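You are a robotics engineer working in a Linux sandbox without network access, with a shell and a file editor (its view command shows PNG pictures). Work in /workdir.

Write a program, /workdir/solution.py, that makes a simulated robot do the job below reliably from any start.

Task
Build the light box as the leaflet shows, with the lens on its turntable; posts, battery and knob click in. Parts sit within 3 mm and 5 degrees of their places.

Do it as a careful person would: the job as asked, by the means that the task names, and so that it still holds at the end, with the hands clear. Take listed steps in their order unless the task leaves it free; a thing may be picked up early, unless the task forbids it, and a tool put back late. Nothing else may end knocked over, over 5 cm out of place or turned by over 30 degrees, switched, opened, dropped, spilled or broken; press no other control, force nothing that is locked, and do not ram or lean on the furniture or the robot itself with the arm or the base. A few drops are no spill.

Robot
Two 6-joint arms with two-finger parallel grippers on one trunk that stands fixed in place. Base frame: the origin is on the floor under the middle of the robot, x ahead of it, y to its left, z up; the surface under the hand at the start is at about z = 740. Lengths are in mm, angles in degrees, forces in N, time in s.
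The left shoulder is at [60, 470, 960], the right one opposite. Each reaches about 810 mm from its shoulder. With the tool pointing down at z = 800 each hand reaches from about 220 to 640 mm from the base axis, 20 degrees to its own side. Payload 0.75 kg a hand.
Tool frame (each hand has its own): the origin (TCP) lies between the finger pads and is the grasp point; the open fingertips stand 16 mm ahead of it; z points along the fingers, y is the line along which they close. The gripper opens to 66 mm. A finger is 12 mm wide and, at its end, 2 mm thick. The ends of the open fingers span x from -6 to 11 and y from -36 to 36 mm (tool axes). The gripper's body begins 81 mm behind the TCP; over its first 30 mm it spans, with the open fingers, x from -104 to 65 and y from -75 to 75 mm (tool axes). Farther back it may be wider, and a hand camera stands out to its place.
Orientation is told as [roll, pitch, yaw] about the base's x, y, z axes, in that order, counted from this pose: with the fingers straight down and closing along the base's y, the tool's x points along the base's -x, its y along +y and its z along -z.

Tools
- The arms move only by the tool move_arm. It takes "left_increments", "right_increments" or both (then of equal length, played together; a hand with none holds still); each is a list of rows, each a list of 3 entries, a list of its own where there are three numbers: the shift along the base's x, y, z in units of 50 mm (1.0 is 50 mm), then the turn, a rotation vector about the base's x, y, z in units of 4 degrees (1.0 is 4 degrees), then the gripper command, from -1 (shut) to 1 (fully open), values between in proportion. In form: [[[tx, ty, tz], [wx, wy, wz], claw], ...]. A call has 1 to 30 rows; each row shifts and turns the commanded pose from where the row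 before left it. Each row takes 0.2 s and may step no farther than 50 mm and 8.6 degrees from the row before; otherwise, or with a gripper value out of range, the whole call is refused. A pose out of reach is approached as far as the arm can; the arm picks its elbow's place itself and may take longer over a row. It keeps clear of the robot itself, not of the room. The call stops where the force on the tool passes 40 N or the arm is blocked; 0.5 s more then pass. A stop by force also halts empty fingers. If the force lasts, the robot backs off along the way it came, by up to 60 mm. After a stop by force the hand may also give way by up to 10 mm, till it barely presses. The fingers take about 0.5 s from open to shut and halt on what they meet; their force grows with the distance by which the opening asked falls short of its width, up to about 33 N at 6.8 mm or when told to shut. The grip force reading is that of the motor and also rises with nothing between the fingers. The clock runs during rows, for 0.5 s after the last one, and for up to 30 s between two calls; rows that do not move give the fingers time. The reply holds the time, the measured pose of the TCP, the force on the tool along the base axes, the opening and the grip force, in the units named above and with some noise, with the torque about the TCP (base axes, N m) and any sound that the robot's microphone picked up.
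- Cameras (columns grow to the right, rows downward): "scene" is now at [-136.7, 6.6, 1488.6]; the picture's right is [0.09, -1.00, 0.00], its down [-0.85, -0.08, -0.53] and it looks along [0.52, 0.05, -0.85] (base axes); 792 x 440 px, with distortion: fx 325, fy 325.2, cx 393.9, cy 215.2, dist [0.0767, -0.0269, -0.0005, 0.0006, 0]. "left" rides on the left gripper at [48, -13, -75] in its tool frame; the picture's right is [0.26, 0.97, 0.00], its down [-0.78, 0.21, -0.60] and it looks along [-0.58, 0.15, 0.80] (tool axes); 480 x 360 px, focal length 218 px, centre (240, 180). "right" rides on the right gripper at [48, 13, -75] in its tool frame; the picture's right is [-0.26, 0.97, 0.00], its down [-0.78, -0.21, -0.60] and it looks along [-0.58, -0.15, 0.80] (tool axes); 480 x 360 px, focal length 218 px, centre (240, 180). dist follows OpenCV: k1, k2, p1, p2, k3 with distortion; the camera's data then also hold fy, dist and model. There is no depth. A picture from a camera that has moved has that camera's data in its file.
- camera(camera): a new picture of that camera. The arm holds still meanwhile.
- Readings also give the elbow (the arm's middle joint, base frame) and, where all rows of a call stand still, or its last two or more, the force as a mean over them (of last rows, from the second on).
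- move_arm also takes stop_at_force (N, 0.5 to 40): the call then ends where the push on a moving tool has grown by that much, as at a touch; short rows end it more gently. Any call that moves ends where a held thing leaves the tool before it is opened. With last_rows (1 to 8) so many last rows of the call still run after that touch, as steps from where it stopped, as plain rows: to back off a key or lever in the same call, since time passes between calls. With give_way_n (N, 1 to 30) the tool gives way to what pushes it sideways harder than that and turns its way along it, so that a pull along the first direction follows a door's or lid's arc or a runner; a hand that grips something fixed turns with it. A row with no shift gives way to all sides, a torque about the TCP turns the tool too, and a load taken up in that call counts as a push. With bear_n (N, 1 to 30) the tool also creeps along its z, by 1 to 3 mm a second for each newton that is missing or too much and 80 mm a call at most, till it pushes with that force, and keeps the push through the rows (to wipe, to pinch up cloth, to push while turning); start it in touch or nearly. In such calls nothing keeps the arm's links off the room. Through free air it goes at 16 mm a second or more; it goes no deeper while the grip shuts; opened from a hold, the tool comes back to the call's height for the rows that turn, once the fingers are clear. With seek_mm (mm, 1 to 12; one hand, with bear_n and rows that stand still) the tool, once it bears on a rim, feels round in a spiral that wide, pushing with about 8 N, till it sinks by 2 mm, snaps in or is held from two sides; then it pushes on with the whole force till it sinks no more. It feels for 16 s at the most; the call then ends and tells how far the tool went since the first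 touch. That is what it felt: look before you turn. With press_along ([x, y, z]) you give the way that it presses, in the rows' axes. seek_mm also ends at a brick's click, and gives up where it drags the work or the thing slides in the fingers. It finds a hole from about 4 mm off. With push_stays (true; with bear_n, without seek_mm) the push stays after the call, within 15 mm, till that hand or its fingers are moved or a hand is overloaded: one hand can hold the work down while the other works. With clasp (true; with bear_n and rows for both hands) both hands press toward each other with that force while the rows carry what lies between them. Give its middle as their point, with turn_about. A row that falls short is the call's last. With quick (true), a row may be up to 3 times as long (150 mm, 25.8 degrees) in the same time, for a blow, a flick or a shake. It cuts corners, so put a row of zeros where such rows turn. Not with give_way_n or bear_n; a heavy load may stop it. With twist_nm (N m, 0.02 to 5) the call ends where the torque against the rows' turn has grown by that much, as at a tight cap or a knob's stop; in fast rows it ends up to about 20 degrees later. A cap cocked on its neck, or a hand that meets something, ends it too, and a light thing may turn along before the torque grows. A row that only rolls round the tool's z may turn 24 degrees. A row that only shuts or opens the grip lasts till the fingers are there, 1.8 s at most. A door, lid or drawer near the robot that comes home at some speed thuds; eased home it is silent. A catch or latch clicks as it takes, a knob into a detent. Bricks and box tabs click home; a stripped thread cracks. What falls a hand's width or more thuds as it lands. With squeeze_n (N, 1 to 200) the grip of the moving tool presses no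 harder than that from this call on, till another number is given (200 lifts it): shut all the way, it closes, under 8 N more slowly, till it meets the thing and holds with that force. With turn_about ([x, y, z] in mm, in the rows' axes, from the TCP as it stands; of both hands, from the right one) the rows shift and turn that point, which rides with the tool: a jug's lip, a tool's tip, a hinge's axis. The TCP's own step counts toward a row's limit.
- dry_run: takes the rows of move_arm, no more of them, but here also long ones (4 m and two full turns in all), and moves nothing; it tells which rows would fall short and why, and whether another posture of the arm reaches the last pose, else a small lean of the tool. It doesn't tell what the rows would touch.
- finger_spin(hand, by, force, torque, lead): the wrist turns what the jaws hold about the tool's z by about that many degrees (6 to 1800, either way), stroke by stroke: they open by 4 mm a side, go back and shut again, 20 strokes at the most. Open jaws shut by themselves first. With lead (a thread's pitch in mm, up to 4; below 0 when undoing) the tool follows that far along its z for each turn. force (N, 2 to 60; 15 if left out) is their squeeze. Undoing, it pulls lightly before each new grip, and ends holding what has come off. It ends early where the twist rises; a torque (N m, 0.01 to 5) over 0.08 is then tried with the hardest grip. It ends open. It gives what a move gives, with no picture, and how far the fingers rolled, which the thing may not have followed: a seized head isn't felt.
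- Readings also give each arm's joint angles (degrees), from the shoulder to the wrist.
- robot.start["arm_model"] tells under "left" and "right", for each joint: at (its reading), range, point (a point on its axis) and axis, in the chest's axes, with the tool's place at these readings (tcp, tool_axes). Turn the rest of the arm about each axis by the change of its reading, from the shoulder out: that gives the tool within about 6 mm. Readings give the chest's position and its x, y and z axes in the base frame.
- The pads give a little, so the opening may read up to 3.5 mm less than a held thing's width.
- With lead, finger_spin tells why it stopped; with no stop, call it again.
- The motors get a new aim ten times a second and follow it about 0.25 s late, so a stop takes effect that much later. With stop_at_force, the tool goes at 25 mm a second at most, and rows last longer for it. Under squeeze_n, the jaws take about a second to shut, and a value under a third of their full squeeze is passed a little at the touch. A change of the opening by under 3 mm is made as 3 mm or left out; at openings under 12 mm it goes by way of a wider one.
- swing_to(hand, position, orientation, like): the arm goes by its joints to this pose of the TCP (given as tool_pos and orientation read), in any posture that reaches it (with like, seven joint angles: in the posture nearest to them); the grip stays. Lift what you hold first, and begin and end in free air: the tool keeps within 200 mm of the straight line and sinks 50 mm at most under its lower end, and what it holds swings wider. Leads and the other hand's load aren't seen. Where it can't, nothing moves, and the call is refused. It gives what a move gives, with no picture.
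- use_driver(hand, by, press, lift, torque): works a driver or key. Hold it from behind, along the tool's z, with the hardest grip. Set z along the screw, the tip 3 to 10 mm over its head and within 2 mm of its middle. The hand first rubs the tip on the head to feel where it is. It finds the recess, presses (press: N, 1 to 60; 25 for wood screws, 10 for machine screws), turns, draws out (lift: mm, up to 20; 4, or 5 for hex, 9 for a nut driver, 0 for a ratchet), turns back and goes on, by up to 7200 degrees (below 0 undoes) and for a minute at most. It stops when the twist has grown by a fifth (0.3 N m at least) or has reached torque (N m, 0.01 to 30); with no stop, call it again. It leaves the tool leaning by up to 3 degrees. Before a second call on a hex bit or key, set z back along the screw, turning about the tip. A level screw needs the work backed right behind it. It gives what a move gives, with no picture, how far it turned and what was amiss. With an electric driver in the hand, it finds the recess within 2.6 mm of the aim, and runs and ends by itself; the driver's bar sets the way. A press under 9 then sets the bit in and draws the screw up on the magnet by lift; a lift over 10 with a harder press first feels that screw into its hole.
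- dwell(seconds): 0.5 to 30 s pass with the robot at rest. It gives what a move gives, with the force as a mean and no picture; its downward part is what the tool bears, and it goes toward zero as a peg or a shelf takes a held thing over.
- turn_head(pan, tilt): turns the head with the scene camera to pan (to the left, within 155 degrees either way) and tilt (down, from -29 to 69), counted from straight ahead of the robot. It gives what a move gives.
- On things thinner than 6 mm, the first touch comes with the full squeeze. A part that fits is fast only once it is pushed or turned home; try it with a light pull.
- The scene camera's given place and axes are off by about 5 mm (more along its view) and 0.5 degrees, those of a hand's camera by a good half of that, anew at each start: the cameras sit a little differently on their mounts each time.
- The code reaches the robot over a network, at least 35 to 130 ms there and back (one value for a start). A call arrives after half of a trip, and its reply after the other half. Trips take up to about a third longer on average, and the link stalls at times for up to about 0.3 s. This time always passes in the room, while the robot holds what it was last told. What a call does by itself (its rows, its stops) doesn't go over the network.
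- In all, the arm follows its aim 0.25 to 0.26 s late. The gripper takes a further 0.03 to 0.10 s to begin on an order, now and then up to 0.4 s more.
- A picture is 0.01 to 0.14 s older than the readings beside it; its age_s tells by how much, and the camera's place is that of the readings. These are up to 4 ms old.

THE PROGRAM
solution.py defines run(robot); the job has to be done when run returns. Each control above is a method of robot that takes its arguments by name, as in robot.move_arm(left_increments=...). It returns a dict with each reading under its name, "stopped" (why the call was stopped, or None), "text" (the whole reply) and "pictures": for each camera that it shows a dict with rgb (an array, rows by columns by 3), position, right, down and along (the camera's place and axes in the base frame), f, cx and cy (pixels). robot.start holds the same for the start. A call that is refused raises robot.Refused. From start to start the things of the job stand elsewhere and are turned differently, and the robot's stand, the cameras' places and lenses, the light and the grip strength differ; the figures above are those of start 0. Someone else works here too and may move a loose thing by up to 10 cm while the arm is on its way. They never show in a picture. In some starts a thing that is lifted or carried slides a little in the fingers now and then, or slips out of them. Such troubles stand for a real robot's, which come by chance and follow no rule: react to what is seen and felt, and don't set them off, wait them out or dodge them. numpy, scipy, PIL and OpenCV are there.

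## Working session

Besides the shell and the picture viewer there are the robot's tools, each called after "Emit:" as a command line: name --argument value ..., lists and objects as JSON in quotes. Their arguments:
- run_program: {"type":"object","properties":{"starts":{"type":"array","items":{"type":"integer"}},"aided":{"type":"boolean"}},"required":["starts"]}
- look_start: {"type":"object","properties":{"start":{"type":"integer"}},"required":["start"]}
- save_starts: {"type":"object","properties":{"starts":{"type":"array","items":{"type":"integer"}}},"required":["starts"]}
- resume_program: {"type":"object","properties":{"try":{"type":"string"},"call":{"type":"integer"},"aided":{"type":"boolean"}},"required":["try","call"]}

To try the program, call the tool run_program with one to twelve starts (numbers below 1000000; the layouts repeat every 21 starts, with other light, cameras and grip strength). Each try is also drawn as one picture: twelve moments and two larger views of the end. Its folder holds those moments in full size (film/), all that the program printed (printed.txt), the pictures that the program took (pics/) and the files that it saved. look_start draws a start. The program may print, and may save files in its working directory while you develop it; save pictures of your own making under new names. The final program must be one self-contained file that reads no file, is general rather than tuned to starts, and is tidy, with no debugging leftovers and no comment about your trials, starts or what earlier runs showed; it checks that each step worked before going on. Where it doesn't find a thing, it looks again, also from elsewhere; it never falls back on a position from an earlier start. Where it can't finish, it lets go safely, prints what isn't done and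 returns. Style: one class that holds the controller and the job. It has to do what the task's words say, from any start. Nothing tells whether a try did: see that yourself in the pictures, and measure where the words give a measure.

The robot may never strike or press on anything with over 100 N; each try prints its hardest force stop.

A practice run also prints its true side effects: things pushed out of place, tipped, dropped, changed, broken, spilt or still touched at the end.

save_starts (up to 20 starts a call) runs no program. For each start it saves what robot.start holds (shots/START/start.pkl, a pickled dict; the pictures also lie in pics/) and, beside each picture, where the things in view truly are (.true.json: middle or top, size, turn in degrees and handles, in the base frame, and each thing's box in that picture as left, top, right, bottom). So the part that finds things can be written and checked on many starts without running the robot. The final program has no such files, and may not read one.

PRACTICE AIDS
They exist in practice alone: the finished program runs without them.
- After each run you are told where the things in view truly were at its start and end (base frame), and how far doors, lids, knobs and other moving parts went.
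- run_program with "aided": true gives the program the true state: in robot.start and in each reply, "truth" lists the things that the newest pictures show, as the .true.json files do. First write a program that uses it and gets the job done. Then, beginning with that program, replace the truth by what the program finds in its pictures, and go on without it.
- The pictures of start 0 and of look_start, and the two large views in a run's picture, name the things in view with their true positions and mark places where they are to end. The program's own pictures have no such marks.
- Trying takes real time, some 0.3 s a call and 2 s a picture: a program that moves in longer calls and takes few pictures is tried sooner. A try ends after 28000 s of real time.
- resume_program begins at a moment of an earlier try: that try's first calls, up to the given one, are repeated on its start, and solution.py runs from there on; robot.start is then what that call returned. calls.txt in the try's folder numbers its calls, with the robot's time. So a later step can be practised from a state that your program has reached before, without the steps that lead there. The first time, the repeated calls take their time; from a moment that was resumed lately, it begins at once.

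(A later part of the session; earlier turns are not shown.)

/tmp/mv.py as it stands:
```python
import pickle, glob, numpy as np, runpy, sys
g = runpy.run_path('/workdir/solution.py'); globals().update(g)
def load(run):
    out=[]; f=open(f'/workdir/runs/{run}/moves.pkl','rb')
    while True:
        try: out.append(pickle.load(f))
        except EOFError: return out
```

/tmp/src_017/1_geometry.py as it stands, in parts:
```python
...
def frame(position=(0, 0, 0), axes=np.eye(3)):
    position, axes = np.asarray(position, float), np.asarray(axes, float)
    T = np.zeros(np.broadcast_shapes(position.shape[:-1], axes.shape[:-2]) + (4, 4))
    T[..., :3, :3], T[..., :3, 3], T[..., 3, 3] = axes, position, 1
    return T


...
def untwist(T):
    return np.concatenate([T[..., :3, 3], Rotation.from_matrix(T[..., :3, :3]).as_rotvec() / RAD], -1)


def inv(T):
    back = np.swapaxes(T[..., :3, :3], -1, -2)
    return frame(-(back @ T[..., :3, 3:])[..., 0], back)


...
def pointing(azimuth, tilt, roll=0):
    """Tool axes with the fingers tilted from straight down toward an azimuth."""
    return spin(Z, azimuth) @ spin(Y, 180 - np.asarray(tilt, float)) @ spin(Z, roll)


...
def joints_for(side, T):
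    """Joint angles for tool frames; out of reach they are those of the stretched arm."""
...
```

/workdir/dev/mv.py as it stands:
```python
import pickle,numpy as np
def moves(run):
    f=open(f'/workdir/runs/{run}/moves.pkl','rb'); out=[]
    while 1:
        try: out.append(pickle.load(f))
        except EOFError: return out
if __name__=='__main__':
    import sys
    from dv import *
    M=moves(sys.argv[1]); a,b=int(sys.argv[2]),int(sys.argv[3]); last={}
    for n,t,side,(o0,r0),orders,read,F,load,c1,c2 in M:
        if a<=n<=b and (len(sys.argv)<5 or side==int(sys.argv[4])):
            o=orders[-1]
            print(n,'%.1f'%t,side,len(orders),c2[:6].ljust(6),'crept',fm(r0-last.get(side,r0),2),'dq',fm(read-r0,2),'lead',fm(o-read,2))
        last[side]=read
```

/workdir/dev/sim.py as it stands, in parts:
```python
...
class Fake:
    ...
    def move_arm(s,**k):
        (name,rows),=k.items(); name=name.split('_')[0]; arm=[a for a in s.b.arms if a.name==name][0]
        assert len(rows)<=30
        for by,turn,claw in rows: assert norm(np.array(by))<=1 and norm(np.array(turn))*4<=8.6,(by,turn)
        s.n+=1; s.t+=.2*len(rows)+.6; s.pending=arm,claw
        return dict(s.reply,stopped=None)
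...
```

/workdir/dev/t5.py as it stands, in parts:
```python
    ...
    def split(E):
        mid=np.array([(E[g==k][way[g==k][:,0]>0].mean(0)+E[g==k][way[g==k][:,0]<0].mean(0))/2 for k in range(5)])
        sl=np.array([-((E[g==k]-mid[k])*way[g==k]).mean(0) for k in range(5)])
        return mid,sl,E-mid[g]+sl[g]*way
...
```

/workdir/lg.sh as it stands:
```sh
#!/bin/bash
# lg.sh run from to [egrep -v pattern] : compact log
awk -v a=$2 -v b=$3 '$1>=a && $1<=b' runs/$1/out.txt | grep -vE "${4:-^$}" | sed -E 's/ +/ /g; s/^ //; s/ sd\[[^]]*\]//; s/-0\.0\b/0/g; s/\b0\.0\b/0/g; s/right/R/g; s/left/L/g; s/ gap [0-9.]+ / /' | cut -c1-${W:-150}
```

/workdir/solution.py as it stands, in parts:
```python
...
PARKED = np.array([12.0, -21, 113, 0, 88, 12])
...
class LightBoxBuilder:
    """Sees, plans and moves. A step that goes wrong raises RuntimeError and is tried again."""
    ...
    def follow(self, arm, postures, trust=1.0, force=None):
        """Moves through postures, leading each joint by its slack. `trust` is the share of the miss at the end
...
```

```bash
cd /workdir; cat > /tmp/a3.py <<'E'
exec(open('/tmp/mv.py').read())
np.set_printoptions(precision=2, suppress=True, linewidth=200)
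L=pickle.load(open('/workdir/runs/018_start0/log.pkl','rb'))
print(L[1][2]['text'][:900])
def q(r):
    axes = Rotation.from_euler("xyz", r["right_orientation"], degrees=True).as_matrix()
    T=frame(r["right_tool_pos"], axes) @ pointing(0, 0); return joints_for(1,T),T
for a,b in zip(L,L[1:]):
    (qa,Ta),(qb,Tb)=q(a[2]),q(b[2])
    print(b[0],'%.2f'%(b[2]['t']-a[2]['t']),'dq',qb-qa,'dp',(Tb-Ta)[:3,3],'dr',untwist(Tb@inv(Ta))[3:])
E
python3 /tmp/a3.py
```

```text
t: 8.9
left_tool_pos: [302.0, 419.3, 1048.3]
left_orientation: [0.2, 0.2, 0.0]
left_contact_force: [4.2, -0.2, 2.1]
left_torque: [-0.02, 0.15, -0.02]
left_finger_gap: 66.0
left_grip_force: 0.0
left_joint angles: [11.9, -21.0, 0.0, 113.5, -0.1, 87.7, 11.9]
left_elbow: [9.0, 480.9, 1261.0]
right_tool_pos: [502.5, -176.0, 1150.6]
right_orientation: [-11.2, -37.9, 97.8]
right_contact_force: [-1.7, 0.1, -0.9]
right_torque: [-0.01, 0.08, 0.1]
right_finger_gap: 66.0
right_grip_force: 0.0
right_joint angles: [22.0, 21.8, 0.0, 51.0, 32.5, 84.8, -68.5]
right_elbow: [214.9, -408.0, 1216.0]
right joints allow a turn about the tool's z of: [240.0, -100.0]
chest position: [-0.1, 0.1, 959.9]
chest axes: [[1.0, 0.0, 0.0], [0.0, 1.0, 0.0], [0.0, 0.0, 1.0]]
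head pan, tilt: [5.4, 58.2]
Az1 0.80 dq [-0.    0.08 -0.12  0.05 -0.13 -0.04] dp [0.7 0.4 0.3] dr [ 0.12 -0.14 -0.02]
Az1 0.70 dq [-0.   -0.06  0.15 -0.07 -0.3  -0.12] dp [ 0.7  0.  -0.1] dr [ 0.03 -0.23 -0.08]
Az1 0.80 dq [-0.03  0.06  0.5   0.08 -0.28 -0.17] dp [ 0.5  0.1 -3.1] dr [-0.03  0.23 -0.02]
Az1 0.70 dq [ 0.03  0.02  0.29 -0.01 -0.1  -0.24] dp [-0.1  0.2 -1.9] dr [-0.11  0.06  0.16]
Az1 0.80 dq [-0.   -0.01  0.15 -0.03 -0.17  0.  ] dp [ 0.4  0.  -0.7] dr [-0.   0.  -0.1]
Az1 0.80 dq [ 0.01 -0.06  0.33  0.01 -0.23 -0.14] dp [ 0.1  0.1 -1.2] dr [0. 0. 0.]
Az1 0.80 dq [ 0.02  0.01  0.26 -0.05 -0.07 -0.06] dp [-0.1  0.  -1.7] dr [-0.12  0.14  0.02]
Az1 0.70 dq [-0.02  0.08  0.35  0.03 -0.27 -0.1 ] dp [ 0.7  0.1 -2.5] dr [-0.02  0.16 -0.08]
Az1 0.80 dq [-0.01  0.05  0.34  0.01 -0.15 -0.31] dp [ 0.2  0.  -2.4] dr [-0.11  0.07  0.16]
Az1 0.80 dq [-0.   -0.03  0.21  0.01 -0.15 -0.1 ] dp [ 0.1  0.  -0.8] dr [0. 0. 0.]
Az1 0.70 dq [ 0.03 -0.15  0.52 -0.05 -0.47 -0.09] dp [ 0.3  0.1 -1.4] dr [ 0.01 -0.08 -0.16]
Az1 0.80 dq [-0.01  0.09  0.23  0.1  -0.08 -0.19] dp [ 0.1  0.2 -2. ] dr [-0.02  0.16  0.12]
Az1 0.70 dq [ 0.01  0.03 -0.08 -0.04 -0.06  0.04] dp [0.4 0.1 0.2] dr [ 0.01 -0.08 -0.06]
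Az1 0.80 dq [ 0.01 -0.13  0.76 -0.02 -0.36 -0.27] dp [-0.3 -0.2 -3.1] dr [-0.12  0.14  0.02]
Az1 0.70 dq [ 0.03 -0.    0.28 -0.05 -0.13 -0.14] dp [-0.1  0.1 -1.7] dr [-0.11  0.07  0.06]
Az1 0.80 dq [-0.04 -0.06  0.37  0.04 -0.2  -0.13] dp [ 0.1 -0.3 -1.5] dr [-0.01  0.08 -0.04]
Az1 0.70 dq [ 0.01  0.    0.29  0.02 -0.25 -0.15] dp [ 0.3  0.2 -1.5] dr [0. 0. 0.]
Az1 0.80 dq [-0.03  0.    0.24  0.06 -0.1  -0.16] dp [ 0.  -0.1 -1.3] dr [-0.01  0.08  0.06]
Az1 0.70 dq [-0.01  0.05  0.12  0.02 -0.14 -0.1 ] dp [ 0.4  0.1 -1. ] dr [0. 0. 0.]
Az1 0.80 dq [ 0.02 -0.12  0.43 -0.01 -0.37 -0.15] dp [ 0.1  0.1 -1.2] dr [ 0.01 -0.08 -0.06]
Az1 0.80 dq [ 0.   -0.02  0.47  0.04 -0.3  -0.09] dp [ 0.1  0.1 -2.4] dr [-0.02  0.16 -0.08]
Az1 0.70 dq [-0.    0.01  0.2  -0.04 -0.04 -0.12] dp [-0.1 -0.2 -1.3] dr [-0.11  0.07  0.06]
Az5 0.80 dq [ 0.01 -0.21  1.47  0.15 -1.01 -0.77] dp [ 0.   0.2 -5.9] dr [-0.  -0.   0.1]
Az5 0.80 dq [ 0.   -0.28  1.4   0.12 -0.94 -0.62] dp [-0.3 -0.1 -5. ] dr [0. 0. 0.]
Az5 0.80 dq [ 0.03 -0.23  1.14  0.06 -0.84 -0.39] dp [-0.2  0.1 -4.1] dr [ 0.   0.  -0.1]
Az5 0.70 dq [-0.03 -0.21  1.25  0.14 -0.9  -0.69] dp [ 0.  -0.3 -4.8] dr [ 0.01 -0.08  0.04]
Az5 0.80 dq [-0.02 -0.28  1.31  0.24 -0.92 -0.68] dp [-0.5 -0.1 -4.3] dr [ 0.11 -0.07  0.04]
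Az5 0.70 dq [ 0.01 -0.1   1.15  0.15 -0.88 -0.59] dp [ 0.   0.1 -5.2] dr [0. 0. 0.]
Az5 0.80 dq [ 0.02 -0.04  0.99  0.07 -0.68 -0.53] dp [-0.2 -0.1 -5.1] dr [-0.11  0.07  0.06]
Az5 0.70 dq [-0.02 -0.1   1.17  0.18 -0.88 -0.63] dp [-0.1 -0.2 -5.3] dr [0. 0. 0.]
Arz 0.80 dq [-0.02 -0.02  0.06  0.09 -0.14 -0.04] dp [0.3 0.1 0.1] dr [ 0.11 -0.07 -0.06]
Arz 0.70 dq [ 0.02 -0.01 -0.04  0.05  0.06 -0.28] dp [-0.3  0.3  0.4] dr [ 0.02 -0.16  0.28]
Arz 0.80 dq [ 0.02  0.02 -0.05 -0.01  0.01  0.04] dp [0.  0.2 0.1] dr [0. 0. 0.]
Arz 0.70 dq [-0.06 -0.07 -0.06  0.22  0.56 -0.1 ] dp [-1.8 -0.3  0.9] dr [0.06 0.33 0.34]
Arz 0.80 dq [ 0.07 -0.01 -0.18  0.07  0.26 -0.33] dp [-0.9  0.7  1.1] dr [ 0.02 -0.16  0.48]
Arz 0.80 dq [-0.02  0.02 -0.08 -0.01  0.06  0.02] dp [ 0.1 -0.1  0.3] dr [0. 0. 0.]
Arz 0.70 dq [-0.03 -0.05  0.08  0.12 -0.07 -0.14] dp [0.  0.  0.2] dr [ 0.11 -0.06  0.04]
Arz 0.80 dq [-0.15  0.   -0.03  0.25  0.05 -0.77] dp [ 0.4 -0.5  0.6] dr [ 0.16 -0.38  0.49]
Arz 0.70 dq [ 0.   -0.02  0.01 -0.    0.    0.01] dp [-0.1  0.   0.1] dr [0. 0. 0.]
Arz 0.80 dq [-0.04 -0.02 -0.15  0.33  0.41 -0.38] dp [-1.2  0.3  1.4] dr [0.2  0.03 0.5 ]
Arz 0.70 dq [ 0.    0.   -0.06 -0.01  0.05  0.04] dp [0.  0.  0.3] dr [0. 0. 0.]
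Arz 0.80 dq [-0.    0.02 -0.05 -0.    0.03  0.01] dp [0.1 0.  0.1] dr [0. 0. 0.]
Arz 0.70 dq [-0.07  0.06 -0.43  0.11  0.59 -0.35] dp [-0.6 -0.3  1.8] dr [ 0.01 -0.08  0.54]
Arz 0.80 dq [ 0.01 -0.07  0.1  -0.02 -0.13 -0.  ] dp [0.  0.  0.1] dr [ 0.01 -0.08 -0.06]
Anet0 1.10 dq [ 0.    0.16 -0.95 -0.08  0.87 -0.51] dp [-0.4  0.1  3.5] dr [-0.12 -0.43  0.89]
Anet0 1.20 dq [-0.07 -0.04  0.16  0.14 -0.41  0.04] dp [1.1 0.  0. ] dr [ 0.23 -0.12 -0.32]
Anet0 1.10 dq [-0.02  0.22 -0.33  0.04  0.43  0.11] dp [-0.2  0.1 -0.3] dr [-0.06  0.31  0.15]
Anet0 1.20 dq [-0.02  0.03 -0.02 -0.03 -0.08 -0.41] dp [ 0.5 -0.1 -0.1] dr [-0.04 -0.33  0.25]
Anet0 1.10 dq [ 0.01 -0.05  0.09 -0.03 -0.1   0.07] dp [ 0.   0.  -0.1] dr [ 0.   0.  -0.1]
Anet0 1.20 dq [-0.07 -0.08  0.01  0.08  0.42  0.45] dp [-1.3 -0.7  0.4] dr [-0.01  0.56 -0.17]
Anet0 1.10 dq [ 0.03  0.06  0.12 -0.03 -0.53 -0.22] dp [ 1.5  0.5 -0.8] dr [ 0.08 -0.39 -0.11]
Anet0 1.20 dq [ 0.01 -0.04  0.19 -0.04 -0.25  0.09] dp [ 0.3  0.  -0.7] dr [-0.  -0.  -0.2]
Ay 0.70 dq [ 0.01 -0.05  0.08 -0.06 -0.11  0.24] dp [ 0.1 -0.1 -0.1] dr [-0.01  0.08 -0.24]
Ay 0.80 dq [ 0.05  0.07 -0.1   0.    0.09  0.06] dp [-0.2  0.5 -0.1] dr [-0.01  0.08  0.06]
Ay 0.70 dq [ 0.02 -0.04  0.06 -0.03 -0.09  0.09] dp [0.  0.1 0. ] dr [ 0.  -0.  -0.1]
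Ay 0.80 dq [ 0.18  0.07 -0.11 -0.04  0.03  0.17] dp [-0.6  1.4  0. ] dr [-0.01  0.08  0.06]
Ay 0.80 dq [ 0.11  0.03 -0.03 -0.03 -0.07  0.1 ] dp [-0.2  0.9 -0.1] dr [0. 0. 0.]
Ay 0.70 dq [ 0.15 -0.   -0.22 -0.07  0.06  0.17] dp [-0.4  1.1  1.2] dr [ 0.01 -0.08  0.04]
Ay 0.80 dq [ 0.08 -0.02 -0.02 -0.05 -0.11  0.1 ] dp [0.  0.6 0.3] dr [ 0.01 -0.08 -0.06]
Ay 0.80 dq [ 0.12  0.04 -0.09 -0.03 -0.07  0.05] dp [-0.1  1.   0.2] dr [ 0.01 -0.08  0.04]
Ay 0.70 dq [ 0.08  0.07 -0.1  -0.01  0.08  0.08] dp [-0.3  0.7 -0.1] dr [-0.01  0.08  0.06]
Ay 0.80 dq [ 0.25 -0.09  0.09 -0.09 -0.24  0.21] dp [-0.8  1.7  0.3] dr [ 0.01 -0.08 -0.06]
Ay 0.70 dq [ 0.03  0.22 -0.25 -0.05 -0.04  0.14] dp [ 1.   0.6 -0.4] dr [-0.  -0.  -0.1]
Ay 0.80 dq [ 0.1   0.11 -0.27 -0.05  0.07  0.18] dp [0.1 0.9 0.5] dr [0. 0. 0.]
Ay10 2.50 dq [ 0.26  0.08 -0.07 -0.01 -0.04  0.04] dp [-0.9  2.1 -0.3] dr [ 0.  -0.   0.2]
Ay10 2.60 dq [ 0.2   0.38 -0.59 -0.15 -0.06  0.47] dp [1.3 2.1 0. ] dr [-0.   0.  -0.2]
Ay10 2.50 dq [ 0.26  0.19 -0.25 -0.19 -0.08  0.26] dp [ 0.   2.  -0.5] dr [-0.1  -0.02  0.  ]
Ay10 2.60 dq [ 0.19  0.24 -0.3  -0.04  0.05  0.19] dp [ 0.   1.8 -0.4] dr [-0.01  0.08  0.06]
Ay10 2.50 dq [ 0.25  0.03 -0.09 -0.09 -0.09  0.25] dp [-0.7  1.9  0.2] dr [0. 0. 0.]
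Ay10 2.60 dq [ 0.22  0.37 -0.7  -0.17 -0.04  0.4 ] dp [1.3 2.3 0.8] dr [ 0.03 -0.16 -0.12]
Azero 1.10 dq [ 0.01 -0.02  0.02  0.   -0.05 -0.07] dp [0.  0.1 0.1] dr [ 0.01 -0.08  0.04]
Azero 1.20 dq [ 0.01  0.03 -0.05 -0.    0.01  0.02] dp [0.1 0.1 0. ] dr [0. 0. 0.]
Azero 1.20 dq [ 0.   -0.    0.02  0.   -0.02 -0.01] dp [ 0.   0.  -0.1] dr [0. 0. 0.]
B0 3.50 dq [ 10.72 -16.52  22.97 -23.18  -5.9   55.46] dp [-88.1 -27.3 -26.7] dr [-12.26  16.79 -40.36]
Bz1 0.70 dq [ 0.02 -0.05  0.19 -0.03 -0.05  0.01] dp [-0.5 -0.3 -0.8] dr [-0.08  0.06 -0.  ]
Bz1 0.80 dq [-0.01 -0.04  0.31  0.05 -0.16  0.02] dp [-0.5 -0.3 -1.5] dr [-0.02  0.13 -0.06]
Bz1 0.80 dq [ 0.   -0.04  0.1  -0.02 -0.28 -0.01] dp [0.5 0.2 0. ] dr [ 0.1  -0.2  -0.04]
Bz1 0.70 dq [ 0.01  0.06  0.07 -0.07  0.06  0.02] dp [-0.2 -0.3 -1. ] dr [-0.16  0.12 -0.  ]
Bz1 0.80 dq [-0.02 -0.06  0.3   0.1  -0.42 -0.11] dp [ 0.2  0.2 -0.9] dr [ 0.16 -0.12  0.  ]
Bz1 0.70 dq [-0.   -0.03  0.42 -0.01 -0.29 -0.06] dp [-0.4 -0.4 -2.1] dr [-0.08  0.06  0.  ]
Bz1 0.80 dq [-0.02  0.01  0.01  0.04 -0.11 -0.04] dp [0.3 0.2 0. ] dr [ 0.08 -0.06 -0.  ]
Bz1 0.70 dq [-0.01 -0.01 -0.01  0.04 -0.08 -0.03] dp [0.2 0.2 0.2] dr [ 0.08 -0.06 -0.  ]
Bz1 0.80 dq [ 0.01 -0.03  0.39 -0.05 -0.17 -0.02] dp [-0.6 -0.6 -2.1] dr [-0.16  0.12  0.  ]
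Bz1 0.70 dq [-0.   -0.02  0.15  0.01 -0.24  0.06] dp [ 0.2  0.1 -0.5] dr [ 0.08 -0.06 -0.1 ]
Bz1 0.80 dq [-0.01 -0.03  0.07  0.04 -0.13 -0.04] dp [0.1 0.1 0. ] dr [ 0.08 -0.06 -0.  ]
Bz1 0.70 dq [ 0.05  0.01  0.16 -0.01 -0.18  0.02] dp [-0.2  0.3 -0.9] dr [0. 0. 0.]
Bz1 0.80 dq [-0.02 -0.03  0.33  0.07 -0.38 -0.11] dp [ 0.1  0.  -1.4] dr [ 0.08 -0.06  0.  ]
Bz1 0.90 dq [ 0.05 -0.02  0.04 -0.12 -0.06  0.09] dp [ 0.   0.  -0.1] dr [-0.06 -0.07 -0.04]
Bz1 0.80 dq [-0.01  0.    0.12  0.05 -0.21 -0.05] dp [ 0.2  0.2 -0.5] dr [ 0.08 -0.06 -0.  ]
Bz1 0.70 dq [-0.01  0.01  0.25 -0.01 -0.16 -0.04] dp [-0.2 -0.3 -1.5] dr [-0.08  0.06  0.  ]
Bz1 0.80 dq [-0.03 -0.06  0.22  0.06 -0.24 -0.08] dp [ 0.  -0.1 -0.6] dr [ 0.08 -0.06 -0.  ]
Bz1 0.70 dq [-0.   -0.02  0.12  0.01 -0.1  -0.02] dp [-0.1 -0.1 -0.5] dr [0. 0. 0.]
Bz1 0.80 dq [ 0.06  0.06  0.23 -0.04 -0.2   0.03] dp [-0.3  0.2 -1.7] dr [-0.08  0.06  0.  ]
Bz1 0.70 dq [-0.08 -0.04  0.23  0.15 -0.13 -0.17] dp [-0.2 -0.4 -0.9] dr [0.06 0.07 0.04]
Bz1 0.80 dq [ 0.03 -0.    0.23  0.01 -0.23 -0.02] dp [-0.2  0.1 -1.2] dr [0. 0. 0.]
Bz1 0.70 dq [-0.03 -0.02  0.32  0.04 -0.28 -0.09] dp [-0.1 -0.3 -1.5] dr [0. 0. 0.]
Bz5 0.80 dq [ 0.07  0.02  0.77 -0.06 -0.83 -0.05] dp [-0.2  0.  -4.2] dr [-0.06 -0.07 -0.04]
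Bz5 0.70 dq [-0.04 -0.03  0.67  0.23 -0.76 -0.45] dp [-0.1  0.1 -3. ] dr [ 0.16 -0.12  0.2 ]
Bz5 0.80 dq [ 0.02 -0.    0.92  0.06 -1.12 -0.17] dp [ 0.1  0.1 -4.5] dr [ 0.1  -0.2  -0.04]
Bz5 0.70 dq [ 0.04  0.06  0.62  0.06 -0.67 -0.11] dp [-0.3  0.1 -3.6] dr [0. 0. 0.]
Bz5 0.80 dq [-0.04 -0.01  0.96  0.16 -1.02 -0.28] dp [-0.3 -0.4 -4.8] dr [ 0.08 -0.06  0.  ]
Bz5 0.80 dq [-0.01 -0.05  0.96  0.15 -0.98 -0.25] dp [-0.6 -0.4 -4.5] dr [ 0.08 -0.06  0.  ]
Bz5 0.70 dq [ 0.03  0.02  0.67  0.09 -0.88 -0.24] dp [ 0.   0.2 -3.3] dr [ 0.1  -0.19  0.06]
Bz5 0.80 dq [ 0.01  0.06  0.66  0.07 -0.92 -0.16] dp [ 0.3  0.1 -3.5] dr [ 0.1  -0.19 -0.04]
Brz 0.70 dq [-0.04  0.08 -0.09  0.08  0.15 -0.07] dp [ 0.   0.  -0.2] dr [-0.02  0.13  0.04]
Brz 0.80 dq [ 0.02 -0.05  0.09  0.18 -0.05 -0.64] dp [-0.6  0.4  0. ] dr [ 0.02 -0.13  0.56]
Brz 0.70 dq [ 0.01 -0.01  0.05  0.   -0.04 -0.  ] dp [-0.1  0.  -0.2] dr [0. 0. 0.]
Brz 0.80 dq [-0.05  0.03  0.    0.13  0.02 -0.12] dp [ 0.   0.  -0.2] dr [0.06 0.07 0.04]
Brz 0.70 dq [ 0.03  0.03  0.02  0.18 -0.07 -0.63] dp [-0.3  0.7 -0.2] dr [ 0.03 -0.13  0.56]
Brz 0.80 dq [ 0.02  0.04 -0.04 -0.06  0.09  0.06] dp [-0.1  0.  -0.2] dr [-0.08  0.06  0.  ]
Brz 0.70 dq [-0.06  0.02  0.    0.14  0.04 -0.13] dp [ 0.  -0.1 -0.1] dr [0.05 0.07 0.04]
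Brz 0.80 dq [-0.14 -0.    0.08  0.21 -0.08 -0.71] dp [ 0.3 -0.4 -0.3] dr [ 0.03 -0.13  0.46]
Brz 0.70 dq [-0.04  0.01  0.01  0.13  0.03 -0.11] dp [-0.1  0.  -0.1] dr [0.05 0.07 0.04]
Brz 0.80 dq [-0.01 -0.01  0.03  0.01 -0.02 -0.02] dp [ 0.  -0.1 -0.1] dr [0. 0. 0.]
Brz 0.70 dq [-0.02  0.02 -0.01  0.3   0.03 -0.74] dp [-0.4  0.6  0. ] dr [ 0.08 -0.06  0.6 ]
Brz 0.80 dq [ 0.    0.01  0.03  0.01 -0.04 -0.01] dp [ 0.   0.  -0.2] dr [0. 0. 0.]
Brz 0.90 dq [ 0.03  0.19 -0.09 -0.15  0.53 -0.25] dp [-1.  -0.7 -1.6] dr [-0.49  0.35  0.4 ]
Brz 0.80 dq [-0.22  0.09 -0.04  0.21  0.15 -0.22] dp [ 0.5 -0.9 -0.5] dr [ 0.02  0.21 -0.02]
Bnet0 1.20 dq [ 0.03  0.05 -0.08  0.01  0.15 -0.15] dp [-0.3  0.2 -0.1] dr [-0.08  0.06  0.2 ]
Bnet0 1.10 dq [-0.04  0.01 -0.01  0.12 -0.03 -0.48] dp [0.2 0.1 0.1] dr [ 0.03 -0.13  0.36]
Bnet0 1.10 dq [ 0.05 -0.02  0.01 -0.19 -0.2   0.41] dp [0.6 0.1 0.2] dr [ 0.03 -0.13 -0.34]
Bnet0 1.20 dq [-0.03  0.05 -0.08  0.14  0.44 -0.26] dp [-1.  -0.3 -0.3] dr [-0.14  0.32  0.28]
Bnet0 1.20 dq [-0.   -0.02  0.01  0.18 -0.35 -0.31] dp [0.7 0.9 0.6] dr [ 0.28 -0.3   0.16]
Bnet0 1.10 dq [-0.    0.02 -0.02  0.03  0.09  0.54] dp [-0.2  0.  -0.1] dr [ 0.07  0.28 -0.48]
Bnet0 1.20 dq [ 0.03 -0.02  0.06 -0.28 -0.38  0.06] dp [ 1.2 -0.1  0. ] dr [-0.05 -0.42 -0.06]
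Bnet0 1.10 dq [-0.04 -0.    0.04  0.26  0.19 -0.36] dp [-0.9  0.  -0.3] dr [0.02 0.21 0.28]
By 0.80 dq [ 0.03  0.02 -0.05 -0.08  0.09  0.36] dp [-0.1  0.   0. ] dr [-0.03  0.13 -0.26]
By 0.70 dq [ 0.   -0.   -0.01 -0.    0.02  0.  ] dp [0.  0.  0.1] dr [0. 0. 0.]
By 0.80 dq [ 0.05  0.02 -0.02 -0.06 -0.03  0.17] dp [0.  0.3 0. ] dr [-0.   0.  -0.1]
By 0.70 dq [ 0.16  0.27 -0.22 -0.    0.05  0.15] dp [ 0.   1.6 -0.8] dr [-0.03  0.13  0.04]
By 0.80 dq [ 0.14  0.03 -0.04 -0.06 -0.02  0.16] dp [-0.4  0.9  0. ] dr [0. 0. 0.]
By 0.70 dq [ 0.01  0.08 -0.11  0.03  0.04 -0.09] dp [0.2 0.4 0. ] dr [-0.   0.   0.1]
By 0.80 dq [ 0.13  0.15 -0.23 -0.06  0.05  0.17] dp [0.2 1.2 0.2] dr [0. 0. 0.]
By 0.70 dq [ 0.1   0.17 -0.14 -0.03 -0.05  0.1 ] dp [ 0.3  1.  -0.4] dr [0. 0. 0.]
By 0.80 dq [ 0.09 -0.01  0.01 -0.04 -0.02  0.11] dp [-0.4  0.5  0. ] dr [0. 0. 0.]
By 0.70 dq [ 0.15  0.2  -0.25 -0.12  0.11  0.22] dp [ 0.1  1.2 -0.2] dr [-0.08  0.06  0.  ]
By 0.80 dq [ 0.15  0.15 -0.24 -0.12 -0.08  0.21] dp [0.6 1.4 0.3] dr [ 0.03 -0.13 -0.04]
By 0.70 dq [ 0.11  0.03 -0.05 -0.05  0.    0.13] dp [-0.3  0.7  0.1] dr [0. 0. 0.]
By10 2.60 dq [ 0.39  0.24 -0.27 -0.2   0.03  0.47] dp [-0.7  2.6 -0.4] dr [-0.08  0.06 -0.  ]
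By10 2.50 dq [ 0.27  0.22 -0.35 -0.07 -0.03  0.31] dp [0.1 2.5 0.4] dr [ 0.08 -0.06  0.  ]
By10 2.60 dq [ 0.1   0.26 -0.34 -0.05  0.06  0.14] dp [0.7 1.4 0. ] dr [0. 0. 0.]
By10 2.60 dq [ 0.26  0.16 -0.17 -0.1  -0.04  0.29] dp [-0.4  1.9 -0.2] dr [0. 0. 0.]
By10 2.50 dq [ 0.18  0.32 -0.35 -0.12  0.09  0.24] dp [ 0.4  1.7 -0.5] dr [-0.08  0.06 -0.  ]
By10 2.60 dq [ 0.24  0.09 -0.17 -0.06 -0.06  0.26] dp [-0.4  1.9  0.4] dr [ 0.08 -0.06  0.  ]
Bzero 1.10 dq [-0.01  0.03 -0.07  0.04  0.05 -0.12] dp [0.1 0.1 0.1] dr [-0.   0.   0.1]
Bzero 1.20 dq [ 0.05  0.   -0.02 -0.13 -0.03  0.12] dp [0.1 0.1 0.1] dr [-0.05 -0.08 -0.04]
Bzero 1.10 dq [ 0.01  0.01 -0.03 -0.01  0.02  0.02] dp [0.  0.1 0.1] dr [0. 0. 0.]
```

```bash
cd /workdir; cat src/*.py > solution.py; cat >> solution.py <<'E'


def run(robot):
    import pickle
    b = LightBoxBuilder(robot); arm = b.arms[1]; log = []
    b.follow(b.arms[0], PARKED[None])
    def raw(tag, rows):
        r = robot.move_arm(right_increments=[[(np.array(x[:3]) / 50).tolist(), (np.array(x[3:]) / 4).tolist(), 1.0] for x in rows])
        log.append((tag, rows, {k: v for k, v in r.items() if k != 'pictures'}))
    b.follow(arm, np.array([[35, 5, 85, 10, 70, -20]], float))
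    raw('0', [[0, 0, 0, 0, 0, 1]])
    for a in (0.05, 0.1, 0.4, 1, 3):
        for _ in range(14): raw('rz%g' % a, [[0, 0, 0, 0, 0, a]])
    raw('0', [[0, 0, 0, 0, 0, -8]] * 7); raw('0', [[0, 0, 0, 0, 0, 1]])
    for _ in range(14): raw('z2rz.2', [[0, 0, -2, 0, 0, 0.2]])
    for _ in range(10): raw('z4rz.001', [[0, 0, -4, 0, 0, 0.001]])
    for a in (0.4, 3):
        for _ in range(10): raw('net%g' % a, [[0, 0, 0, 0, 0, a], [0, 0, 0, 0, 0, -a]])
    for _ in range(10): raw('nety20', [[0, 20, 0, 0, 0, 0], [0, -20, 0, 0, 0, 0]])
    for _ in range(10): raw('net3y', [[0, 0, 0, 0, 0, 3], [0, 0, 0, 0, 0, -3], [0, -2, 0, 0, 0, 0]])
    for _ in range(10): raw('net3small', [[0, 0, 0, 0, 0, 3], [0, 0, 0, 0, 0, -2], [0, 0, 0, 0, 0, -0.7], [0, 0, 0, 0, 0, -0.2], [0, 0, 0, 0, 0, -0.1]])
    pickle.dump(log, open('log.pkl', 'wb'))
E
```

```text
(no output)
```

Emit:
run_program --starts '[0]'

```text
start 0: the program ran to its end; ended at 137 s after 149 calls; force stops 0; side effects: none; picture: runs/019_start0/film.png
truly, at the start (base frame, mm): backdrop panel middle [500.0, 185.0, 819.0], turned 0.0 degrees; diffuser panel middle [500.0, 245.0, 819.0], turned 0.0 degrees; diffuser panel middle [500.0, 305.0, 819.0], turned 0.0 degrees; turntable middle [316.0, -245.0, 760.0], turned -123.0 degrees; red ringed lens middle [316.0, -373.0, 771.0], turned -4.0 degrees; top rail middle [500.0, -220.0, 759.0], turned -90.0 degrees; light bar middle [500.0, -325.0, 754.0], turned 0.0 degrees; top rail middle [500.0, -270.0, 759.0], turned -90.0 degrees; light bar middle [500.0, -380.0, 754.0], turned 0.0 degrees; grooved post middle [335.0, 150.0, 833.0], turned -90.0 degrees; grooved post middle [335.0, 210.0, 833.0], turned -90.0 degrees; grooved post middle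 [335.0, 270.0, 833.0], turned -90.0 degrees; grooved post middle [335.0, 330.0, 833.0], turned -90.0 degrees; lamp battery middle [602.0, 124.0, 761.0], turned 178.0 degrees; dimmer knob middle [592.0, -127.0, 757.0], turned 3.0 degrees; light box deck middle [440.0, -38.0, 764.0], turned -90.0 degrees
truly, at the end (base frame, mm): backdrop panel middle [500.0, 185.0, 819.0], turned 0.0 degrees; diffuser panel middle [500.0, 245.0, 819.0], turned 0.0 degrees; diffuser panel middle [500.0, 305.0, 819.0], turned 0.0 degrees; turntable middle [316.0, -245.0, 760.0], turned -123.0 degrees; red ringed lens middle [316.0, -373.0, 771.0], turned -4.0 degrees; top rail middle [500.0, -220.0, 759.0], turned -90.0 degrees; light bar middle [500.0, -325.0, 754.0], turned 0.0 degrees; top rail middle [500.0, -270.0, 759.0], turned -90.0 degrees; light bar middle [500.0, -380.0, 754.0], turned 0.0 degrees; grooved post middle [335.0, 150.0, 833.0], turned -90.0 degrees; grooved post middle [335.0, 210.0, 833.0], turned -90.0 degrees; grooved post middle [335.0, 270.0, 833.0], turned -90.0 degrees; grooved post middle [335.0, 330.0, 833.0], turned -90.0 degrees; lamp battery middle [602.0, 124.0, 761.0], turned 178.0 degrees; dimmer knob middle [592.0, -127.0, 757.0], turned 3.0 degrees; light box deck middle [440.0, -38.0, 764.0], turned -90.0 degrees
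```

```bash
cd /workdir; cat > /tmp/a3.py <<'E'
exec(open('/tmp/mv.py').read())
L=pickle.load(open('/workdir/runs/%s/log.pkl'%sys.argv[1],'rb'))
def q(r):
    axes = Rotation.from_euler("xyz", r["right_orientation"], degrees=True).as_matrix()
    T=frame(r["right_tool_pos"], axes) @ pointing(0, 0); return joints_for(1,T),T
out={}
for a,b in zip(L,L[1:]):
    (qa,Ta),(qb,Tb)=q(a[2]),q(b[2])
    out.setdefault(b[0],[]).append(np.r_[(Tb-Ta)[:3,3],untwist(Tb@inv(Ta))[3:]])
for k,v in out.items():
    print(k)
    for name,c in zip('x y z rx ry rz'.split(),np.array(v).T): print('  ',name.ljust(2),' '.join('%5.1f'%x for x in c).replace(' -0.0','    .').replace('  0.0','    .'))
E
python3 /tmp/a3.py 019_start0
```

```text
rz0.05
   x   -0.5     .     .  -0.1     .     .     .  -0.2  -0.1  -0.1     .     .  -0.1     .
   y   -0.2  -0.1     .     .  -0.1     .  -0.3   0.3     .     .  -0.1     .  -0.1     .
   z    0.3   0.1   0.1   0.1   0.1   0.1     .   0.2     .   0.1     .   0.1     .     .
   rx     .     .     .     .     .     .     .     .     .     .     .     .   0.1     .
   ry     .     .     .     .     .     .     .  -0.1     .     .     .     .   0.1     .
   rz     .     .     .     .     .     .     .   0.5   0.1     .     .     .     .  -0.1
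rz0.1
   x   -0.1     .  -0.1     .  -0.1     .   0.2  -1.1     .     .     .     .  -0.2  -0.1
   y    0.1     .     .     .  -0.1     .  -0.4   0.5  -0.1     .     .     .  -0.3  -0.1
   z      .     .   0.2     .     .   0.1     .     .   0.1   0.2   0.1   0.1  -0.1   0.1
   rx     .     .     .     .     .     .   0.1     .     .     .     .     .  -0.2   0.1
   ry     .     .  -0.1     .     .     .  -0.1   0.2     .     .     .     .  -0.1  -0.1
   rz     .     .   0.6     .     .     .     .   0.5     .     .     .     .   0.5     .
rz0.4
   x    0.6     .  -0.8   0.1  -0.6  -0.4     .   0.5     .  -0.1   0.1  -0.9  -0.3   0.1
   y   -0.7   0.1     .  -0.1   0.5   0.1     .  -0.5  -0.1  -0.1     .     .  -0.2   0.8
   z    0.4     .   0.4   0.1   0.7   1.6   0.4   0.5     .   0.1     .   0.1   0.4   0.7
   rx     .   0.1   0.2  -0.1   0.1     .     .   0.2  -0.1  -0.1     .   0.2  -0.2   0.3
   ry  -0.1   0.1   0.1  -0.2   0.2  -0.1     .  -0.1  -0.2  -0.2     .   0.2  -0.1  -0.1
   rz   0.5     .   0.6   0.4   0.5   0.6     .   0.5   0.5   0.4     .   0.7   0.4   0.6
rz1
   x   -0.1   0.2   0.3  -0.3   0.1   0.1   0.3  -0.1  -0.4     .  -0.1   0.5   0.3   0.1
   y   -0.7  -0.5  -0.2   0.4   0.2     .  -1.0   0.5   0.7  -0.3  -0.2     .  -0.6   1.0
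   z   -0.6   0.2  -0.3   0.4   0.4  -1.1     .   0.7  -0.2     .  -0.3  -0.2     .   0.5
   rx  -0.1   0.1     .  -0.3   0.3  -0.2   0.3  -0.2  -0.2   0.2     .     .     .   0.1
   ry   0.2  -0.2   0.1  -0.1     .  -0.1   0.3  -0.1   0.2  -0.2   0.2     .     .  -0.1
   rz   0.7   1.3   0.6   1.1   1.0   1.0   1.0   1.0   1.1   1.0   1.0   0.7   1.3   0.7
rz3
   x    0.1  -0.7   0.1   0.6  -0.9   0.8  -0.1  -0.3   0.1  -0.2   0.5  -0.1   0.2   0.9
   y   -0.5   0.1  -0.3   0.4   0.2  -0.8   0.4   0.4   0.3  -0.7   0.1  -0.1   0.1  -0.1
   z   -0.1  -0.8  -0.1   0.4   0.1  -0.1   0.2   0.4  -0.2   0.7  -0.7   0.5  -0.6   0.4
   rx     .   0.1  -0.1   0.3  -0.2  -0.2   0.3     .  -0.1   0.2  -0.1  -0.2   0.4  -0.1
   ry   0.1   0.2  -0.3   0.3  -0.3   0.4  -0.1  -0.1   0.4  -0.1  -0.1   0.2  -0.1   0.2
   rz   3.0   3.1   2.9   3.3   2.7   3.3   3.1   2.7   3.4   2.7   3.2   3.0   3.1   2.7
0
   x    3.3  -1.4
   y    1.6   0.1
   z   -7.0   0.2
   rx  -1.5   0.1
   ry  -0.3  -0.2
   rz -55.5   0.9
z2rz.2
   x   -0.4  -0.3  -0.2  -0.2   0.2  -0.6   0.7     .  -0.5  -0.2  -0.2   0.4   0.1  -0.2
   y      .   0.1   0.4  -0.8     .   0.2  -0.2  -0.1   0.6  -0.8  -0.2     .     .  -0.2
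   z   -0.3  -2.8   0.2  -3.5  -1.0  -2.5  -0.9  -2.1  -0.2  -2.2  -2.2  -1.1  -1.6  -0.8
   rx     .     .     .  -0.1   0.1     .   0.1     .   0.3     .     .     .     .  -0.2
   ry   0.1     .  -0.1     .     .  -0.1  -0.2     .   0.1   0.1     .  -0.3     .  -0.1
   rz   0.2     .   0.6     .  -0.1   0.6     .   0.1   0.6     .  -0.1   0.4     .   0.5
z4rz.001
   x   -0.5   0.2   0.1  -0.2  -0.3   0.2  -0.4   0.2  -0.4     .
   y   -0.5   0.4  -0.4   0.2  -0.4   0.5  -0.5  -0.1     .  -0.1
   z   -4.0  -2.4  -3.9  -2.5  -4.2  -2.6  -4.7  -3.4  -3.9  -4.7
   rx     .   0.1     .   0.1     .     .     .     .     .     .
   ry     .  -0.2  -0.1  -0.1   0.1  -0.2   0.1  -0.1     .     .
   rz     .     .  -0.1   0.1     .     .     .   0.1     .  -0.1
net0.4
   x      .   0.1  -0.1     .  -0.2  -0.1     .   0.2  -0.1     .
   y      .   0.5  -0.1     .  -0.1     .     .  -0.1     .     .
   z   -0.3  -0.5  -0.2  -0.2  -0.1  -0.2  -0.2  -0.1  -0.2  -0.1
   rx     .   0.1     .     .  -0.1     .     .     .     .     .
   ry   0.1  -0.1     .     .   0.1     .     .     .     .     .
   rz     .   0.4     .     .     .     .     .     .     .     .
net3
   x    1.3  -0.3  -0.6  -0.8  -0.3   1.9  -0.4  -0.5  -0.1   0.5
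   y   -0.2  -0.5   1.2  -1.6   0.5   0.5  -0.6  -0.3  -0.2   1.1
   z   -0.5  -1.3  -0.8  -0.5   0.2   0.9  -0.2  -0.2  -0.2   0.6
   rx   0.4  -0.3   0.1  -0.3   0.1   0.4  -0.2  -0.1  -0.1   0.3
   ry   0.2   0.1     .   0.5  -0.1  -0.4   0.2     .     .  -0.1
   rz  -0.2  -0.1   0.2  -0.3   0.4     .  -0.3   0.2  -0.1  -0.2
nety20
   x    0.5  -0.1   0.2   0.8  -0.5   0.3  -0.5   0.4  -0.3   0.6
   y    1.2  -1.0   1.0   0.7  -0.6   0.4  -0.6   0.6   0.4     .
   z   -6.3  -0.8   0.6   0.9  -1.1   1.2  -1.1   0.8  -0.4   0.1
   rx  -0.6  -0.1   0.1   0.1  -0.1   0.1  -0.1   0.1  -0.1   0.1
   ry   0.5   0.1  -0.1  -0.1   0.1  -0.1   0.1  -0.1   0.1  -0.1
   rz     .     .     .     .     .     .     .     .     .     .
net3y
   x   -0.6  -1.0     .  -0.5   1.0  -0.1  -0.3   0.4  -0.9   1.5
   y   -3.0  -1.4  -0.9  -2.3  -2.1  -2.6  -1.7  -2.1  -1.8  -2.7
   z   -0.6   0.4  -0.6     .   0.2   0.1   0.4   0.4  -0.2   0.1
   rx  -0.2     .   0.1   0.1   0.1  -0.1   0.1   0.1  -0.2     .
   ry   0.3   0.1   0.2     .  -0.3     .   0.2     .  -0.3  -0.1
   rz   0.3     .   0.3   0.1  -0.2  -0.1     .   0.1     .  -0.3
net3small
   x   -0.5  -1.2   1.4   0.1   0.3  -1.0  -0.1   0.5   0.1  -0.7
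   y   -2.1  -0.2   0.9  -0.9   0.5  -0.2   0.1   0.4  -0.2  -0.6
   z   -0.2   0.1   2.0     .   0.3  -0.2   0.2   0.3  -0.1  -0.1
   rx     .  -0.1   0.3  -0.1   0.1  -0.2   0.1   0.1     .  -0.1
   ry   0.2   0.2  -0.3   0.1  -0.3   0.2     .  -0.2  -0.1   0.3
   rz  -0.3   0.5  -0.3  -0.1   0.2     .     .   0.1     .     .
```

```bash
cd /workdir
W=150 ./lg.sh 017_start66 20 80 "fit (left|right|scene) deck" | head -75
```

```text
21 55 detect turntable 0.46 [-78.0 -345.5 -1.2] yaw0
21 55 fit R turntable n55 met0.29 REJECT chi11 [14.0 0 -0.1 0 -0.1 0] 
21 55 way R [-2 12 128 9 33 4] 3
23 60 detect turntable 0.41 [-66.0 -333.5 -1.2] yaw0
23 60 fit R turntable n61 met0.25 REJECT chi2 [4.6 3.3 0.3 0 0 0] 
23 60 way R [-25 29 108 46 68 107] 3
26 68 detect turntable 0.50 [-60.0 -333.5 -1.2] yaw0
26 68 fit R turntable n86 met0.65 BOLD(0.31) chi24 [-10.8 32.5 0.4 0.3 0.1 -0.2] 
26 68 fit R turntable n86 met0.65 chi1 [-0.1 0.1 0 0.2 0.1 -0.1] 
26 68 > pick cost0.8 pad[-0 0 19] way[0.00 0.00 -1.00]
26 68 way R [9 17 116 0 47 -7] 2
29 77 fit R turntable n66 met0.04 REJECT chi0 [-0.5 0.5 -0.2 0 0 0.1] 
29 77 ## TROUBLE the turntable is not where it was
29 77 > recover
29 77 ===== 0 turntable deck [486.2 -113.2 769.8 0 0 0.3]
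29 77 > examine turntable
29 77 way R [13 23 110 -8 57 -26] 2
31 80 detect turntable 0.38 [-52.8 -325.1 -1.2] yaw0
31 80 fit R turntable n62 met0.44 REJECT chi1 [2.1 -1.5 0.3 -0.1 -0.1 0] 
31 80 way R [22 46 76 -29 93 -130] 3
33 86 detect turntable 0.51 [-51.3 -325.1 -1.2] yaw0
33 86 fit R turntable n75 met0.24 REJECT chi0 [-0.6 -0.1 0.1 0 0 0] 
33 86 way R [-6 41 78 10 91 -105] 3
35 91 detect turntable 0.38 [-57.3 -340.1 -1.2] yaw0
35 91 fit R turntable n75 met0.31 REJECT chi3 [-2.7 6.4 0.1 0 0 0] 
35 91 > search turntable
35 91 > take_stock
35 91 way R PARK 2
37 96 detect turntable 0.56 [-69.0 -323.0 -1.2] yaw0
37 96 > examine turntable
37 96 way R [23 8 132 -34 38 52] 2
39 100 detect turntable 0.36 [-72.0 -318.5 -1.2] yaw0
39 100 fit R turntable n86 met0.65 BOLD(0.19) chi31 [34.9 -17.4 1.3 -0.2 -0.3 0] 
39 100 fit R turntable n86 met0.67 chi0 [0.2 -0.1 0 -0.1 -0.2 0] 
39 100 > pick cost1.3 pad[-0 0 19] way[-0.00 -0.00 -1.00]
39 100 way R [3 21 110 -0 49 78] 2
41 104 fit R turntable n68 met0.67 BOLD(0.19) chi19 [-26.2 5.9 0 0 0.1 0] 
42 106 slide R [424.9 -446.3 810.6] short [-0.2 0.7 0.2] F [6 1 -2] 
43 107 creep R err [-1.0 -0.2 -0.3] F [2 0 2] 
44 109 slide R [425.1 -446.4 778.6] short [1.7 -0.6 1.0] F [-0 0 3] 
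45 110 gap R 0 -> 47.5
47 112 gap R 66.0 -> 65.9
48 114 slide R [423.9 -445.7 823.0] short [-1.7 0.4 -0.4] F [1 0 -4] 
48 114 ## TROUBLE the fingers did not close on the turntable
48 114 > recover
48 114 ===== 0 turntable deck [486.1 -113.3 770.2 0 0 0.3]
48 114 > examine turntable
48 114 way R [11 19 118 -12 43 138] 3
50 118 detect turntable 0.45 [-78.7 -344.5 -1.2] yaw0
50 118 fit R turntable n72 met0.73 chi7 [6.0 7.5 0.8 -0.2 0.1 0] 
50 118 fit R turntable n72 met0.74 chi0 [0 0 0 -0.1 0.1 0] 
50 118 > pick cost0.8 pad[0 0 19] way[0.00 -0.00 -1.00]
50 118 way R [3 16 117 -1 46 3] 3
52 125 fit R turntable n66 met0.17 REJECT chi1 [1.0 -0.7 0.3 0 0 0] 
52 125 ## TROUBLE the turntable is not where it was
52 125 > recover
52 125 ===== 0 turntable deck [486.2 -113.1 770.3 -0.1 0 0.3]
52 125 > examine turntable
52 125 way R [3 23 109 -0 59 4] 2
54 127 detect turntable 0.43 [-61.1 -325.3 -1.2] yaw0
54 127 fit R turntable n60 met0.77 chi1 [3.0 -1.5 -0.7 0.1 0.1 0] 
54 127 fit R turntable n61 met0.80 chi0 [0 0 0 0 0.1 0] 
54 127 > pick cost0.9 pad[0 -0 19] way[-0.00 0.00 -1.00]
54 127 way R [4 19 114 -0 48 19] 2
56 130 fit R turntable n67 met0.84 BOLD(0.20) chi0 [-0.9 -3.5 0 0.1 0 0.1] 
57 132 slide R [432.5 -444.7 810.4] short [-1.9 0.1 0] F [-4 -0 2] 
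58 133 creep R err [-1.3 0.3 -0.3] F [1 1 2] 
59 135 slide R [432.4 -444.6 778.4] short [1.1 0 0.5] F [1 -0 1] 
60 136 gap R 0 -> 47.0
62 138 gap R 66.0 -> 65.9
63 140 slide R [430.7 -444.6 822.1] short [-0.4 -0.1 -0.4] F [0 -0 -4] 
63 140 ## TROUBLE the fingers did not close on the turntable
63 140 > recover
63 140 ===== 0 turntable deck [486.2 -113.1 770.3 0 0 0.3]
63 140 > examine turntable
```

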